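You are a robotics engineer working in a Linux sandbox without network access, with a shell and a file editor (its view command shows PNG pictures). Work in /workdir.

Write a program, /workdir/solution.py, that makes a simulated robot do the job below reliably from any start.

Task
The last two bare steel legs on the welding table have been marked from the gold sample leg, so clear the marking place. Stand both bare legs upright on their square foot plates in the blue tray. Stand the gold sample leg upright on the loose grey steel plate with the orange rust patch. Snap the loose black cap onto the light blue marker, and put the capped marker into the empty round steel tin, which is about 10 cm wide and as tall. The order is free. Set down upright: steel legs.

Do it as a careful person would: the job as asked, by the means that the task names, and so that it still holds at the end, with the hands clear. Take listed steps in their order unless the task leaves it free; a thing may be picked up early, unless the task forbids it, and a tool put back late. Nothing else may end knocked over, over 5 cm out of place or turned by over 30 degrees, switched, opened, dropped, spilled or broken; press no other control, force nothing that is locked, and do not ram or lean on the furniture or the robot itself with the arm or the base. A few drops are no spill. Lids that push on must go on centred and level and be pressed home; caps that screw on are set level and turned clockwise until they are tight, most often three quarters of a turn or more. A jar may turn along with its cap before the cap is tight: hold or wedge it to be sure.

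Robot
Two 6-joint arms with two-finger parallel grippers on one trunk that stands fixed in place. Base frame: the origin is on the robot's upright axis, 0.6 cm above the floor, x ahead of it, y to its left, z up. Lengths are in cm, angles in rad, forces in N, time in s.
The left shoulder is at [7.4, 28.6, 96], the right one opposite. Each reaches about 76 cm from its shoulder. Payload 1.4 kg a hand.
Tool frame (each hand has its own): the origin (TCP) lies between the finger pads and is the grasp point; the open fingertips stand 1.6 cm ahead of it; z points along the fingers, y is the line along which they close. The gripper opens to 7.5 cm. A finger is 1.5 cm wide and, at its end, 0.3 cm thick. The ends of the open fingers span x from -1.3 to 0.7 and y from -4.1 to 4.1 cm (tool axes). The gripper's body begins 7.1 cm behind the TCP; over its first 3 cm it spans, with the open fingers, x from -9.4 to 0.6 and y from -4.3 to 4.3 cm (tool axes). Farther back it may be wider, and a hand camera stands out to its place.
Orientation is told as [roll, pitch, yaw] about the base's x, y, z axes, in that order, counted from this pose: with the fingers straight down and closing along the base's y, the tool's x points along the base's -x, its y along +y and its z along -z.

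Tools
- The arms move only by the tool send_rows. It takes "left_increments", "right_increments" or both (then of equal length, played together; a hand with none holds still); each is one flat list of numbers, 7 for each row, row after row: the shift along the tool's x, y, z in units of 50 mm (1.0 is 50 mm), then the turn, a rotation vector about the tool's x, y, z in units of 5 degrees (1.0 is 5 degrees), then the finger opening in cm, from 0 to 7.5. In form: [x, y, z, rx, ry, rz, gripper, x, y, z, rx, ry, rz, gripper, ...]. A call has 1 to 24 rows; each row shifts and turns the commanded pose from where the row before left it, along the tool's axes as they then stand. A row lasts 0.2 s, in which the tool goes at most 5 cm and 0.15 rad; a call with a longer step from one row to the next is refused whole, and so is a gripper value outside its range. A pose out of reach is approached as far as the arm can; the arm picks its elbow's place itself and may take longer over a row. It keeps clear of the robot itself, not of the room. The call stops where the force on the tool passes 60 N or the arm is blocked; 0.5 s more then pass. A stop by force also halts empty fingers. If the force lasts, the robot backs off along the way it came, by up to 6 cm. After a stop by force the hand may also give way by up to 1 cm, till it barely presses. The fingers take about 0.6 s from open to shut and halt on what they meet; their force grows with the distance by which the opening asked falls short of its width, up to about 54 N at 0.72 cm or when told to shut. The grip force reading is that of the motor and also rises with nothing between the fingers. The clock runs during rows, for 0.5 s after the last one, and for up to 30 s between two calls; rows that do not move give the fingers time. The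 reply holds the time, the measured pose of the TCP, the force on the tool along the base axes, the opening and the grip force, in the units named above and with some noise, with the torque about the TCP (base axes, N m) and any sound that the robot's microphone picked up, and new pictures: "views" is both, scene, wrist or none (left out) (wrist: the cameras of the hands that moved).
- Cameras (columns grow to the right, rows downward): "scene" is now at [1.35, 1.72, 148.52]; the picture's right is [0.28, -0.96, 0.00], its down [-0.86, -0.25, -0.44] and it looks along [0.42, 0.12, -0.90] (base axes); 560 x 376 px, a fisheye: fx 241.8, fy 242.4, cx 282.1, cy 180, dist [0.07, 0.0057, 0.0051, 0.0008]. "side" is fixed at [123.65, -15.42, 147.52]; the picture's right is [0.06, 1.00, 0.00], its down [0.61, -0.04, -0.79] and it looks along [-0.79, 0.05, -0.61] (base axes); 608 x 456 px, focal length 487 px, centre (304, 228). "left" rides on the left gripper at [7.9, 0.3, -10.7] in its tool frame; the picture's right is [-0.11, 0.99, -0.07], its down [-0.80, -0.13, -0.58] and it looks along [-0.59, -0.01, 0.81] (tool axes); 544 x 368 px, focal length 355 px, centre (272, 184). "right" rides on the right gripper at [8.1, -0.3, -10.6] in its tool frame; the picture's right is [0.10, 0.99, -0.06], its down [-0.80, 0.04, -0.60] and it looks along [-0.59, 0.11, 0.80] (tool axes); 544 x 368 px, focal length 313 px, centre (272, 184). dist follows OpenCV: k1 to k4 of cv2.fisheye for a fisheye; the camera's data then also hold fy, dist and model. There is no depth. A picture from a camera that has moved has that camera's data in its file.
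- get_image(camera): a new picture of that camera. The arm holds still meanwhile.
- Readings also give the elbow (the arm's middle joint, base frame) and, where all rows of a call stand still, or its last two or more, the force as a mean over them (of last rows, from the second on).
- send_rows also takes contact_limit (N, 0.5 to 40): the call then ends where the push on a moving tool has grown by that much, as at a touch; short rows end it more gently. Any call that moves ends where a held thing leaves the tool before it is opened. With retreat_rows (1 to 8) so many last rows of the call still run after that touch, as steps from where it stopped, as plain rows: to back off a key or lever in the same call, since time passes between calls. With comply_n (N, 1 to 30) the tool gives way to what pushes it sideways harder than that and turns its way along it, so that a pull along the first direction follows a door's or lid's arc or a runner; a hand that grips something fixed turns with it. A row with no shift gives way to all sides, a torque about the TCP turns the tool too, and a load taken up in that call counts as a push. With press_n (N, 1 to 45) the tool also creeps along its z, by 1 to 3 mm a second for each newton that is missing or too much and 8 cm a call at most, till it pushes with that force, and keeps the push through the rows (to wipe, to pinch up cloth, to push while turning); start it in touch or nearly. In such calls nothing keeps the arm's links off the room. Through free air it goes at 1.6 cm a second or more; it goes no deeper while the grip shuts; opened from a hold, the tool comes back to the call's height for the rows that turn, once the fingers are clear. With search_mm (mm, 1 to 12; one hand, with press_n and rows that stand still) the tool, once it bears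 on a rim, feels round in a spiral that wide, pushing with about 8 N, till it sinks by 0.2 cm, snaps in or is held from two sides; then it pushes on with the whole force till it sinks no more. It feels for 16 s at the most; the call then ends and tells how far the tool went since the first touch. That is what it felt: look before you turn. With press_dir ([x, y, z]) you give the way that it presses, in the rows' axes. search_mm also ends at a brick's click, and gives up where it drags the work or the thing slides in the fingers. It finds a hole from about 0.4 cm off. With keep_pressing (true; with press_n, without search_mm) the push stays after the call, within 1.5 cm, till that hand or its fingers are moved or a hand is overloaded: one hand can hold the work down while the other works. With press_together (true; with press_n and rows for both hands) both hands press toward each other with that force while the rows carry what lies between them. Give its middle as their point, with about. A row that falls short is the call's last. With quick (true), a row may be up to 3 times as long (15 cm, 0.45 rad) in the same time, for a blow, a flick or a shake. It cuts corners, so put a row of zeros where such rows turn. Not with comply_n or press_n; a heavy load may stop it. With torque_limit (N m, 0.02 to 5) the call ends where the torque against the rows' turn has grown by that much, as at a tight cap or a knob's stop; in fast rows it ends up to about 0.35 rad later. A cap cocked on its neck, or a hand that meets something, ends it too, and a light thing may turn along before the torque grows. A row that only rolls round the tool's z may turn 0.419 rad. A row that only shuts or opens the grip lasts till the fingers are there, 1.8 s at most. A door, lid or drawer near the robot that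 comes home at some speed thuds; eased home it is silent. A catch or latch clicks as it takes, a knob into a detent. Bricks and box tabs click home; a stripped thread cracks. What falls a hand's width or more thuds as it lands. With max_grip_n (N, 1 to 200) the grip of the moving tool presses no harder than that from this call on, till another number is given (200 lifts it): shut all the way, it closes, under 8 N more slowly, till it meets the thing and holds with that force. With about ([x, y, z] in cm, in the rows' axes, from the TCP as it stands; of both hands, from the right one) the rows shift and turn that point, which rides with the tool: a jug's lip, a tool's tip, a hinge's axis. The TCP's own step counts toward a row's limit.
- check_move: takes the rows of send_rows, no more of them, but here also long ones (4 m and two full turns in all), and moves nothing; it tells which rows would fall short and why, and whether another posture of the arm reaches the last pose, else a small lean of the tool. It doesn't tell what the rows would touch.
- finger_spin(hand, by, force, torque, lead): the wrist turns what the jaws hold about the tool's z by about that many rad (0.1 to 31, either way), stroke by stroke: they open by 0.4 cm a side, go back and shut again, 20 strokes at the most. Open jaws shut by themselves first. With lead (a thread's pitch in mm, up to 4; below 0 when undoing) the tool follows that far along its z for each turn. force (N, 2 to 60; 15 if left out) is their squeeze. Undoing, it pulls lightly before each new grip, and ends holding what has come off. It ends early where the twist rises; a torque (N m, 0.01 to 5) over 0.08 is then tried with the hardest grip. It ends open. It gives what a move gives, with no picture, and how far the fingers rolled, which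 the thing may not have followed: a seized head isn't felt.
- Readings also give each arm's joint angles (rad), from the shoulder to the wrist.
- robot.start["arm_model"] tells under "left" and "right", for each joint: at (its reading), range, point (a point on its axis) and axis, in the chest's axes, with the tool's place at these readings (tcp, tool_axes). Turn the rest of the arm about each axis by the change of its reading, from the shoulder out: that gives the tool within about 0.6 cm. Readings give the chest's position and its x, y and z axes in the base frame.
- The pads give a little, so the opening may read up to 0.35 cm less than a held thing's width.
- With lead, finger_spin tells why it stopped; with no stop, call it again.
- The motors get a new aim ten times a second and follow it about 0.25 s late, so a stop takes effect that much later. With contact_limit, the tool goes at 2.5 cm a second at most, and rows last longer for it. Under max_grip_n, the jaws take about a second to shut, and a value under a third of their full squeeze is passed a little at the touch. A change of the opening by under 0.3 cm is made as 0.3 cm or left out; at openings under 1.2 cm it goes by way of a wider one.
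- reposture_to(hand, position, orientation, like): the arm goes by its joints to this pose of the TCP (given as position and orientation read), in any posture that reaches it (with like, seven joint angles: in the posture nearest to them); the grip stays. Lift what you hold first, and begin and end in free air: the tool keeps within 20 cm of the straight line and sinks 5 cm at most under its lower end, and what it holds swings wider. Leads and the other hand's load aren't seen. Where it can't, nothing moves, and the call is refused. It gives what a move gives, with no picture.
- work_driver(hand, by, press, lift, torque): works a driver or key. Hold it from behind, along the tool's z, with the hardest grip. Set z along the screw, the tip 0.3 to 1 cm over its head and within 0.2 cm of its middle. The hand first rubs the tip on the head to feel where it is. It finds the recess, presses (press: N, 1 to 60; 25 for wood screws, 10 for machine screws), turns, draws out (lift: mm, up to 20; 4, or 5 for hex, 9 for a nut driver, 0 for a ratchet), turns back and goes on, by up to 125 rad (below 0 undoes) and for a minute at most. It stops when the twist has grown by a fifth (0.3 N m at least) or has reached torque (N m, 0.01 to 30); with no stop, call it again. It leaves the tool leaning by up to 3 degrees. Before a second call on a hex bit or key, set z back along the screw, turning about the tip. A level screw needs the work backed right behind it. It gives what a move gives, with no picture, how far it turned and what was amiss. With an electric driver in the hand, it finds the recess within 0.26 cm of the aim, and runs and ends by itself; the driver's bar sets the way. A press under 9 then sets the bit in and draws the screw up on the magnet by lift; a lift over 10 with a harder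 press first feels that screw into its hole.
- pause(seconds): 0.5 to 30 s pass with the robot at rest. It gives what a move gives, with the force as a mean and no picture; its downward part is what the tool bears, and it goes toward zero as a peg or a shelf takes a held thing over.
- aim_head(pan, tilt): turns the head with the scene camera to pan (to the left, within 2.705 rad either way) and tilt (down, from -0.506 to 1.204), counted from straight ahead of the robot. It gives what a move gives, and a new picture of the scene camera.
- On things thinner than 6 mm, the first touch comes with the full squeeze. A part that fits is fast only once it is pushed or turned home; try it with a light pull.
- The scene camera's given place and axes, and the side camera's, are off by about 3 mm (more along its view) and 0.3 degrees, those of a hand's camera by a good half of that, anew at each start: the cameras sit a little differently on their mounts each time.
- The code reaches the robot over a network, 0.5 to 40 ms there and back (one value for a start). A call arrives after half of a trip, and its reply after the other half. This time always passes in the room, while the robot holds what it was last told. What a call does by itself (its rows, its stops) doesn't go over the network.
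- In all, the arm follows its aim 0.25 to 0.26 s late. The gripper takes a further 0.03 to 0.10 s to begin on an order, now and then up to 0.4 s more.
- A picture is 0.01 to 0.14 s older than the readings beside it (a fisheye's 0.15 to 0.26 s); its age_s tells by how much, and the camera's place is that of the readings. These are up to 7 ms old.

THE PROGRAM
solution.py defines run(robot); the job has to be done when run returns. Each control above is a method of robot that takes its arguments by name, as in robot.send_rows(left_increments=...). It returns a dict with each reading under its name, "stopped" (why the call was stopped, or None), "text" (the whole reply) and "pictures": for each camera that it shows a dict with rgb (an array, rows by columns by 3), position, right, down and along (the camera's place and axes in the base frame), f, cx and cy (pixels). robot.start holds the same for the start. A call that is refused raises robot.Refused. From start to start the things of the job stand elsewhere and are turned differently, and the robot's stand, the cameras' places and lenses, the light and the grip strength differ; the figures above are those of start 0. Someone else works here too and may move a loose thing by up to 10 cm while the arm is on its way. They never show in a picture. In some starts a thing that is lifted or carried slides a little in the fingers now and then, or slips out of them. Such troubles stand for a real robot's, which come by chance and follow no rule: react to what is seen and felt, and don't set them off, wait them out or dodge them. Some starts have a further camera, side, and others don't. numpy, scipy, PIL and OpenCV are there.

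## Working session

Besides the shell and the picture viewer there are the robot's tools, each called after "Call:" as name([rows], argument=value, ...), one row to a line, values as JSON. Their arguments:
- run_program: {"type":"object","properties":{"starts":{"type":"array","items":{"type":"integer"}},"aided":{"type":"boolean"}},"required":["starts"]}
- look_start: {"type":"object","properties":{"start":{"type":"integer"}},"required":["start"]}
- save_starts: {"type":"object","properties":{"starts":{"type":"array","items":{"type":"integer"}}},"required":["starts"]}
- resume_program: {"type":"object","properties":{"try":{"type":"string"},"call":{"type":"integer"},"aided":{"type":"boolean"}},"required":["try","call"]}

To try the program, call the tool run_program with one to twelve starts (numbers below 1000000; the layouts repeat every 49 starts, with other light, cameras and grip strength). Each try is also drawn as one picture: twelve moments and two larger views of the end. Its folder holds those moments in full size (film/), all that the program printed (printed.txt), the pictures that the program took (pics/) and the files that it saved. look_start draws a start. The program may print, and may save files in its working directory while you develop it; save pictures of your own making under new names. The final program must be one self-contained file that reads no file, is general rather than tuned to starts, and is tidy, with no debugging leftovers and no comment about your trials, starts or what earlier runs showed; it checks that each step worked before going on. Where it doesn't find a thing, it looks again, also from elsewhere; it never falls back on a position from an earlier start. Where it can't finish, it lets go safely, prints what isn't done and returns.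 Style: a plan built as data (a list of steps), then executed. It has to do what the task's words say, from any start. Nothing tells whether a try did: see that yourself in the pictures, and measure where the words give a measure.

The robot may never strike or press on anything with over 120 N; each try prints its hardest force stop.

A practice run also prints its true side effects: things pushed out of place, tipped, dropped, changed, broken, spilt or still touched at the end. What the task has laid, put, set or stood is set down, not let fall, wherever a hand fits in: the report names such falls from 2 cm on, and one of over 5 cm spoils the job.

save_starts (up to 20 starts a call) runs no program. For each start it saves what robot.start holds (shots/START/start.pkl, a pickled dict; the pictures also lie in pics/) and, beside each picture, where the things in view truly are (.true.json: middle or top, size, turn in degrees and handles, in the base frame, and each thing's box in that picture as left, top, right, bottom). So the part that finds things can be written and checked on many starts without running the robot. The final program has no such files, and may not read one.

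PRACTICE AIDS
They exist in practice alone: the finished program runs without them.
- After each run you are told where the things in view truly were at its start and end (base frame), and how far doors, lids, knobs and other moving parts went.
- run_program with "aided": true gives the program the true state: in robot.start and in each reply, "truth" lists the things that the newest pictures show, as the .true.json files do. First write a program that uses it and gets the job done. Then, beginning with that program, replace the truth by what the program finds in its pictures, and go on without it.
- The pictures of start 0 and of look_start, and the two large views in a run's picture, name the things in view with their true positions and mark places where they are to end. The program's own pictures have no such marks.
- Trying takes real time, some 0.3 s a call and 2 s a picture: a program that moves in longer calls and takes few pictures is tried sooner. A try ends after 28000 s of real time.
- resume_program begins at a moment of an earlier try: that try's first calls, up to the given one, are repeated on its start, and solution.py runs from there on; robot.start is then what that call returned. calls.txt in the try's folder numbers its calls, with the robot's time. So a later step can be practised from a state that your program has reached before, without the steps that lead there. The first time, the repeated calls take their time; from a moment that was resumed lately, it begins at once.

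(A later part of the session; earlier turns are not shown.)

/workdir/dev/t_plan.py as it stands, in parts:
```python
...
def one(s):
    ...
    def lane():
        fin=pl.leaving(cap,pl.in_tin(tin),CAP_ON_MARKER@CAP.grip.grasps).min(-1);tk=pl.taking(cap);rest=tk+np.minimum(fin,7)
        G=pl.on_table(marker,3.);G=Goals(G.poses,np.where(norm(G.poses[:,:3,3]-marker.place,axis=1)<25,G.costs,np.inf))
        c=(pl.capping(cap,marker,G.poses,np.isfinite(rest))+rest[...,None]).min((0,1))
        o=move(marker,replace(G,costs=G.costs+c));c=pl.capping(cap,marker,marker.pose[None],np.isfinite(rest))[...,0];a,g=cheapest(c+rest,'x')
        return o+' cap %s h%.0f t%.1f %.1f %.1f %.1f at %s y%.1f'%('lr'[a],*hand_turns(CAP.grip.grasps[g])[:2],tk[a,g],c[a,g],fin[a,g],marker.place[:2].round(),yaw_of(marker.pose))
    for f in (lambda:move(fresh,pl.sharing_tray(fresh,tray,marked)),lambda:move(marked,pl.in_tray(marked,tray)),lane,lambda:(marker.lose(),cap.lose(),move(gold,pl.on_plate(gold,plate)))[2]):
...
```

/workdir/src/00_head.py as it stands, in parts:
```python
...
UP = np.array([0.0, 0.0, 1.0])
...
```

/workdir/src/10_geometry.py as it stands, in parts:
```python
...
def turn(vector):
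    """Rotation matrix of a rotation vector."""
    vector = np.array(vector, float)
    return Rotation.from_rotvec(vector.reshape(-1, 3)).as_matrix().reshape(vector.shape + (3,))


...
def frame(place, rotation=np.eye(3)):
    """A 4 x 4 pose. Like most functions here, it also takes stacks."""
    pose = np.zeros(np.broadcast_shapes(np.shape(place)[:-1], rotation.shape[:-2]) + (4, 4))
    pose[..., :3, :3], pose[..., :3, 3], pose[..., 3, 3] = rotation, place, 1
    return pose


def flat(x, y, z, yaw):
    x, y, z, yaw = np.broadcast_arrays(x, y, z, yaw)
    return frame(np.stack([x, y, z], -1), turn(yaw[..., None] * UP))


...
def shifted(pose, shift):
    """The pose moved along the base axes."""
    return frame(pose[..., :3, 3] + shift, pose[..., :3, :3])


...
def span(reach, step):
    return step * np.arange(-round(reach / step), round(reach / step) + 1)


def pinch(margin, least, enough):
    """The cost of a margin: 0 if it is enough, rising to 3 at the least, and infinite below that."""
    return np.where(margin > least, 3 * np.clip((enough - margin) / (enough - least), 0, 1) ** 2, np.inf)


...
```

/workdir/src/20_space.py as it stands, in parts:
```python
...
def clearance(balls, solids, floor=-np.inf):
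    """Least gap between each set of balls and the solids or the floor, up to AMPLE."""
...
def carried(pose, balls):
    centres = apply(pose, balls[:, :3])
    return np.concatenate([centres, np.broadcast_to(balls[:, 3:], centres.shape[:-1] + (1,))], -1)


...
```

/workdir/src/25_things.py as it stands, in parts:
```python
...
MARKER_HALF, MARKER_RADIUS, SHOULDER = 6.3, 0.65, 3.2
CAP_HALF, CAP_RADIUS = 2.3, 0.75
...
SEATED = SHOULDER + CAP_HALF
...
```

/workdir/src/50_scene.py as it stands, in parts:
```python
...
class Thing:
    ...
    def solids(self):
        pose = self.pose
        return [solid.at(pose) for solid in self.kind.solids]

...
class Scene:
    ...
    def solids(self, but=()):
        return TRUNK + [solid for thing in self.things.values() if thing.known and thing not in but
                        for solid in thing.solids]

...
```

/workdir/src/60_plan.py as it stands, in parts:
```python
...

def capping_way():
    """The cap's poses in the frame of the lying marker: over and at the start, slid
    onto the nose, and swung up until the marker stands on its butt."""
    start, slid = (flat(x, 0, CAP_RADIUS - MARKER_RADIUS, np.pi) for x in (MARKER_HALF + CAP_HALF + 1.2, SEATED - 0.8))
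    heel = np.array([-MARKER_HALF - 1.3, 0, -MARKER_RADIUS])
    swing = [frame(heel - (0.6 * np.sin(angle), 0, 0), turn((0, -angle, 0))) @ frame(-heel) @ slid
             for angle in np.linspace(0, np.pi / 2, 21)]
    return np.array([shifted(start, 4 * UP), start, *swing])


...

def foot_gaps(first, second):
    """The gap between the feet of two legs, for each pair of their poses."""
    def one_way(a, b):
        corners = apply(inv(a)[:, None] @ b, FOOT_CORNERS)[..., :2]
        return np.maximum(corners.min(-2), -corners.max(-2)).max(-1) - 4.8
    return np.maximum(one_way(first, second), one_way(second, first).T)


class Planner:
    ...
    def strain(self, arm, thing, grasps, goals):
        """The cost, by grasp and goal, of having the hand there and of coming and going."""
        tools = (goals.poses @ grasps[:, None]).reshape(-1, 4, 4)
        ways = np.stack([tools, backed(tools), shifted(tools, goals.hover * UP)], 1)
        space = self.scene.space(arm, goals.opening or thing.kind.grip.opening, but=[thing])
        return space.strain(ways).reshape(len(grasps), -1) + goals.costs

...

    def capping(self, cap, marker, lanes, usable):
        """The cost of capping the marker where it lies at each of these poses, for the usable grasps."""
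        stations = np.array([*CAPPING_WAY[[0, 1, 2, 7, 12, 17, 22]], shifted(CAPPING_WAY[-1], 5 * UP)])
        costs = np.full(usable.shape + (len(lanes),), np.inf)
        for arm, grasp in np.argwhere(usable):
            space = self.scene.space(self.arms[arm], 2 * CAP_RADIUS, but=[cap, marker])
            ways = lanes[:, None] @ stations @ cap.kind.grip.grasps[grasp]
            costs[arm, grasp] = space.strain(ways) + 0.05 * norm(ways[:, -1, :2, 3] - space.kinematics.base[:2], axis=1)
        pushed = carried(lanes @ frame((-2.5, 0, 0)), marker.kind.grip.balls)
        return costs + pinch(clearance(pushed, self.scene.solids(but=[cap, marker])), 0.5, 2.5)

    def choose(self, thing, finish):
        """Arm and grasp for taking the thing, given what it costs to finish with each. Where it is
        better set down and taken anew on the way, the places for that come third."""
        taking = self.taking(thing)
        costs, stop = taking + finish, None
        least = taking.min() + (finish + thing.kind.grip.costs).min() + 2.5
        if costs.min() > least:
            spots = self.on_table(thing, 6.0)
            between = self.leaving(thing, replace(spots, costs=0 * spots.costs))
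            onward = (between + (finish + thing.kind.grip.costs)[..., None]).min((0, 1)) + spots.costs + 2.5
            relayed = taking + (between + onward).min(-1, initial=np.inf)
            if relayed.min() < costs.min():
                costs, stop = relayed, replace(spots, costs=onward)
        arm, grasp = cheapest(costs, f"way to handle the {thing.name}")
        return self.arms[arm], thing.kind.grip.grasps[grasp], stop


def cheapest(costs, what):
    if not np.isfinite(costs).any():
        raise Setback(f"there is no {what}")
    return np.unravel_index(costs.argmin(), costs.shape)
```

```bash
cd /workdir && python3 - <<'E'
s=open('src/60_plan.py').read()
a=s.index('def capping_way');b=s.index('def foot_gaps')
s=s[:a]+'''def capping_way(twist):
    """The cap's poses in the frame of the lying marker: over and at the start, slid onto the
    nose, and swung up, turning by twist on the way, until the marker stands on its butt."""
    start, slid = (flat(x, 0, CAP_RADIUS - MARKER_RADIUS, np.pi) for x in (MARKER_HALF + CAP_HALF + 1.2, SEATED - 0.8))
    heel = np.array([-MARKER_HALF - 1.3, 0, -MARKER_RADIUS])
    swing = [frame(heel - (0.6 * np.sin(part * np.pi / 2), 0, 0),
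                   turn(twist * part ** 2 * UP) @ turn((0, -part * np.pi / 2, 0))) @ frame(-heel) @ slid
             for part in np.linspace(0, 1, 25)]
    return np.array([shifted(start, 4 * UP), start, *swing])


CAPPING_WAYS = np.array([capping_way(twist) for twist in span(1.6, 0.4)])


'''+s[b:]
a=s.index('    def capping(');b=s.index('    def choose(')
s=s[:a]+'''    def capping(self, cap, marker, lanes, usable):
        """The cost, by arm, usable grasp, way and pose of the lying marker, of putting the cap on."""
        costs = np.full(usable.shape + (len(CAPPING_WAYS), len(lanes)), np.inf)
        stations = (lanes[:, None] @ CAPPING_WAYS[:, None, [-1, 0, 1, 2, 8, 14, 20]]).reshape(-1, 7, 4, 4)
        for arm, grasp in np.argwhere(usable):
            space = self.scene.space(self.arms[arm], 2 * CAP_RADIUS, but=[cap, marker])
            reach = norm(stations[:, 0, :2, 3] - space.kinematics.base[:2], axis=1)
            costs[arm, grasp].flat = space.strain(stations @ cap.kind.grip.grasps[grasp]) + 0.03 * reach
        pushed = carried(lanes @ frame((-2.5, 0, 0)), marker.kind.grip.balls)
        return costs + pinch(clearance(pushed, self.scene.solids(but=[cap, marker])), 0.5, 2.5)

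'''+s[b:]
open('src/60_plan.py','w').write(s)
s=open('dev/t_plan.py').read()
s=s.replace("np.isfinite(rest))+rest","np.isfinite(rest)).min(2)+rest").replace("[...,0];a,g=cheapest(c+rest,'x')","[...,0];a,g,w=cheapest(c+rest[...,None],'x');c=c[...,w]").replace("return o+' cap","return o+' w%d'%(w-4)+' cap")
open('dev/t_plan.py','w').write(s)
E
export OPENBLAS_NUM_THREADS=1; time python3 dev/t_plan.py 2>&1 | tail -50
```

```text
 0 | r t0.9 0.4>0.2 | l t0.6 0.2>0.3 | r t0.1 1.1>3.2 w-2 cap r h-0 t0.4 0.1 1.5 1.0 at [ 52. -28.] y1.8 | r t0.9 1.0>1.4 3s
 1 | r t0.9 0.4>0.2 | l t0.8 0.3>0.3 | l t0.4 0.1>7.7 w2 cap l h3 t-0.0 2.5 4.0 0.7 at [37. -8.] y-2.4 | r t1.0 0.5>2.9 r t0.3 0.0>0.0 5s
 2 | r t0.8 0.3>0.2 | l t1.3 0.7>1.5 | r t0.6 0.2>6.1 w-2 cap l h-0 t0.2 1.9 1.8 1.8 at [42. 16.] y1.5 | r t0.8 0.3>-0.0 3s
 3 | r t1.0 0.5>0.2 | l t1.2 0.6>0.7 | r t0.4 0.1>3.2 w-2 cap l h-0 t0.4 0.5 1.5 0.9 at [45.  7.] y1.2 | r t0.9 0.5>0.2 2s
 4 | r t1.0 0.5>0.2 | l t1.0 0.7>0.3 | r t0.6 1.7>4.5 w-2 cap l h-0 t0.4 1.4 1.6 1.0 at [43.  5.] y1.2 | r t0.8 0.3>0.0 2s
 5 | l t1.3 0.7>0.3 | l t0.8 0.3>0.3 | l t0.6 0.1>5.7 w2 cap r h-0 t0.6 2.4 1.3 1.7 at [ 40. -15.] y-1.5 | r t1.0 0.5>3.3 r t0.5 0.1>0.0 4s
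 6 | r t0.8 0.3>6.7 r t1.5 1.4>2.4 | l t1.3 1.0>1.6 | r t0.4 0.1>3.0 w-2 cap l h-0 t0.6 0.1 1.9 0.7 at [48.  5.] y1.2 | r t0.9 0.4>0.0 2s
 7 | r t1.3 0.7>0.3 | l t1.0 0.6>0.3 | r t0.1 0.4>9.2 w-2 cap r h-0 t0.6 0.1 1.9 inf at [ 50. -13.] y2.1 | r t1.0 0.5>0.1 2s
 8 | r t1.3 0.7>0.3 | l t1.2 0.7>0.3 | r t0.6 0.1>3.4 w-2 cap l h-0 t0.4 0.3 1.8 0.9 at [46.  4.] y1.2 | r t1.0 0.5>2.8 r t0.6 0.2>-0.0 5s
 9 | l t1.2 0.6>0.2 | l t0.8 0.3>0.3 | r t0.6 0.1>4.3 w-2 cap l h-0 t0.4 1.7 1.5 1.0 at [43.  8.] y1.2 | r t1.2 0.6>0.0 2s
10 | r t0.5 0.1>3.5 l t1.2 0.6>0.2 | l t1.2 0.6>0.3 | l t0.4 0.1>4.3 w1 cap l h-0 t0.6 0.2 3.0 0.7 at [40. -4.] y-2.4 | r t1.3 0.8>3.0 r t0.5 0.1>0.0 6s
11 | r t0.3 0.0>0.2 | r t1.0 0.5>0.3 | r t-0.2 0.9>3.0 w-3 cap r h-0 t0.4 0.7 1.3 0.9 at [ 29. -41.] y1.5 | r t0.6 0.2>0.1 3s
12 | l t1.0 0.5>0.3 | l t0.8 0.3>0.3 | l t0.4 0.1>5.5 w1 cap l h-0 t0.4 1.5 2.9 0.9 at [46.  7.] y-2.1 | r t1.2 0.6>3.0 r t0.6 0.2>-0.0 5s
13 | l t1.2 0.6>0.2 | l t0.9 0.4>0.3 | FAIL way to handle the marker | r t0.9 0.4>3.3 r t0.3 0.0>0.3 4s
14 | l t1.2 0.6>0.2 | l t1.0 0.5>0.3 | l t0.6 0.1>4.9 w2 cap r h-0 t0.2 0.8 1.6 2.3 at [ 40. -16.] y-1.5 | r t0.6 0.2>0.7 3s
15 | r t0.9 0.4>0.2 | l t0.9 0.4>0.0 | l t0.4 0.1>8.8 w2 cap l h3 t-0.2 6.3 1.6 0.7 at [43.  4.] y-2.1 | r t1.2 0.6>3.1 r t0.6 0.2>0.0 5s
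16 | r t0.9 0.4>0.2 | l t0.8 0.3>0.4 | r t0.6 0.1>4.3 w-2 cap l h-0 t0.4 0.4 2.8 0.9 at [45.  6.] y1.2 | r t0.9 0.4>0.0 3s
17 | r t0.8 0.3>0.6 | r t1.5 1.7>1.3 | r t0.6 0.1>3.7 w-2 cap l h-0 t0.4 0.8 1.4 0.9 at [44.  6.] y1.2 | r t0.8 0.3>-0.0 2s
18 | r t0.9 0.4>0.8 | l t1.0 0.5>0.4 | r t-0.2 0.7>6.4 w-2 cap r h-0 t0.2 2.9 1.5 1.8 at [ 38. -12.] y2.4 | r t1.2 0.7>1.3 3s
19 | r t0.9 0.4>0.2 | l t0.6 0.2>0.3 | FAIL way to handle the marker | r t1.0 0.5>3.0 r t0.5 0.1>0.0 4s
20 | r t0.8 0.3>0.2 | l t0.6 0.2>0.0 | r t0.6 0.1>5.9 w-2 cap l h-0 t0.2 0.9 2.7 1.8 at [44.  8.] y1.2 | r t1.5 12.7>3.2 4s
21 | r t0.6 0.2>0.2 | l t0.8 0.3>0.0 | FAIL way to handle the marker | r t0.8 0.3>0.0 2s
22 | r t1.0 0.5>0.6 | l t1.0 0.5>0.0 | r t0.6 0.1>4.9 w-2 cap l h-0 t0.4 0.6 2.8 0.9 at [46.  6.] y1.2 | r t0.9 0.5>-0.0 2s
23 | r t0.9 0.4>0.2 | l t0.8 0.3>0.0 | r t0.6 0.1>5.6 w-1 cap l h-0 t0.2 0.7 2.9 1.8 at [45.  3.] y0.9 | r t1.3 0.8>3.0 r t0.6 0.2>-0.0 4s
24 | r t1.2 0.6>0.3 | l t1.0 0.5>0.0 | r t0.6 0.1>5.4 w-2 cap l h-0 t0.4 2.4 1.5 0.9 at [44.  8.] y1.2 | r t1.3 0.9>3.2 r t0.5 0.1>0.0 5s
25 | r t1.2 0.6>0.4 | l t0.6 0.2>0.3 | l t0.2 0.3>11.4 w1 cap l h-0 t0.1 2.0 5.7 3.3 at [44.  2.] y-2.1 | r t0.9 0.4>0.0 2s
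26 | l t0.9 0.4>0.2 | l t0.5 0.1>0.3 | r t0.6 0.1>5.0 w-2 cap l h-0 t0.4 2.2 1.1 1.2 at [38. 17.] y1.5 | r t1.2 0.6>3.2 r t0.3 0.0>0.0 6s
27 | r t0.3 0.0>0.2 | r t1.0 0.5>0.3 | r t-0.2 3.3>2.6 w-3 cap r h-0 t0.4 0.1 1.0 1.1 at [ 19. -53.] y0.9 | r t0.8 0.4>3.5 3s
28 | l t1.3 0.7>0.3 | l t0.9 0.4>0.3 | r t0.6 0.1>2.7 w-2 cap l h-0 t0.6 0.1 1.4 0.7 at [45. 14.] y1.5 | r t1.5 9.5>3.2 r t0.8 0.3>0.0 5s
29 | r t0.9 0.4>0.2 | l t0.8 0.4>0.3 | r t0.6 0.1>3.2 w-2 cap l h-0 t0.4 0.2 1.6 0.9 at [45.  6.] y1.2 | r t1.0 0.5>3.0 r t0.3 0.0>0.1 5s
30 | r t0.9 0.4>0.2 | l t0.8 0.3>0.3 | r t0.6 0.1>4.5 w-2 cap l h-0 t0.4 1.6 1.6 0.9 at [45.  6.] y1.2 | r t1.5 1.1>3.0 r t0.8 0.3>0.0 5s
31 | r t0.9 0.4>0.2 | l t1.0 0.5>0.3 | r t0.6 0.1>3.1 w-2 cap l h-0 t0.4 0.2 1.3 0.9 at [42. 16.] y1.5 | r t1.2 1.6>0.1 3s
32 | r t0.6 0.2>0.2 | l t0.8 0.3>0.0 | FAIL way to handle the marker | r t1.2 1.0>0.1 3s
33 | r t0.5 0.1>4.4 r t1.0 0.5>1.4 | l t1.3 0.7>1.4 | r t0.6 0.1>3.3 w-2 cap l h-0 t0.6 0.1 2.0 0.7 at [47.  8.] y1.2 | r t1.3 1.5>2.3 5s
34 | r t0.9 0.4>3.4 r t1.0 0.5>0.3 | l t1.0 0.5>0.3 | r t0.6 0.2>3.1 w-2 cap l h-0 t0.4 0.1 1.6 0.9 at [45.  5.] y1.2 | r t1.5 0.9>3.0 r t0.6 0.2>-0.0 5s
35 | r t0.9 0.4>0.3 | l t1.0 0.5>0.3 | r t0.1 0.4>4.7 w-2 cap r h-0 t0.2 0.8 1.7 1.8 at [ 36. -18.] y2.1 | r t1.0 0.5>0.5 2s
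36 | r t0.8 0.3>0.3 | l t1.0 0.5>0.3 | r t0.6 0.1>3.5 w-2 cap l h-0 t0.4 0.6 1.2 0.9 at [42. 16.] y1.5 | r t1.2 0.6>3.1 r t0.3 0.0>0.0 6s
37 | r t0.6 0.2>0.3 | l t1.0 0.5>0.0 | l t0.4 0.1>5.4 w2 cap r h-0 t0.4 0.6 1.6 2.9 at [44. -9.] y-1.2 | r t1.2 0.6>3.1 r t0.5 0.1>0.0 4s
38 | l t1.2 0.6>0.2 | l t1.2 0.6>0.4 | r t0.6 0.1>5.4 w-2 cap l h-0 t0.6 1.1 3.5 0.7 at [42. -5.] y0.9 | r t0.6 0.2>0.0 2s
39 | r t0.6 0.2>0.2 | l t1.0 0.5>0.9 | l t0.4 0.1>5.8 w1 cap l h-0 t0.2 0.3 3.5 1.8 at [38. -8.] y-2.4 | r t0.9 0.4>2.8 r t0.3 0.0>0.0 5s
40 | r t0.5 0.1>0.2 | l t0.9 0.4>0.0 | r t0.6 0.1>5.1 w-2 cap l h-0 t0.2 0.8 2.2 1.8 at [44.  7.] y1.2 | r t0.9 0.4>0.0 3s
41 | r t0.5 0.1>0.3 | r t1.2 0.7>0.3 | r t-0.2 0.7>2.5 w3 cap r h-0 t0.4 0.1 1.1 0.9 at [ 36. -33.] y-2.1 | r t0.3 0.0>0.1 3s
42 | r t0.6 0.2>0.2 | l t1.0 0.5>0.0 | l t0.4 0.1>4.3 w1 cap l h-0 t0.4 0.1 3.0 0.9 at [40. -4.] y-2.4 | r t1.0 0.5>-0.0 3s
43 | r t0.3 0.0>0.2 | r t1.3 0.7>0.0 | r t-0.2 0.7>2.4 w-3 cap r h-0 t0.4 0.2 1.0 0.9 at [ 34. -34.] y1.8 | r t0.8 0.3>4.1 r t0.3 0.0>0.5 5s
44 | r t0.9 0.4>0.2 | l t0.8 0.3>0.1 | r t0.6 0.2>3.3 w-2 cap l h-0 t0.6 0.3 1.8 0.7 at [47. 14.] y1.5 | r t1.2 0.7>0.2 3s
45 | r t1.3 1.3>1.5 | l t0.3 0.0>4.4 l t1.3 0.7>0.9 | r t0.6 0.1>3.2 w-2 cap l h-0 t0.4 0.4 1.5 0.9 at [45.  5.] y1.2 | r t1.0 0.9>2.0 4s
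46 | l t1.2 0.6>0.2 | l t0.5 0.3>0.5 | r t0.6 0.1>4.0 w-2 cap l h-0 t0.4 1.3 1.2 0.9 at [42. 18.] y1.5 | r t1.0 1.1>1.0 3s
47 | r t0.6 0.5>0.8 | l t1.0 0.5>0.0 | l t0.6 0.1>5.6 w2 cap r h-0 t0.2 0.3 2.5 2.3 at [ 43. -14.] y-1.5 | r t0.3 0.0>0.0 3s
48 | r t1.2 0.6>0.2 | l t1.2 0.6>0.0 | r t0.6 0.1>5.5 w-1 cap l h-0 t0.4 1.3 3.1 0.9 at [46.  0.] y0.9 | r t1.3 0.7>3.2 r t0.8 0.3>-0.0 5s
real	1m43.474s
user	3m15.242s
sys	0m7.359s
```

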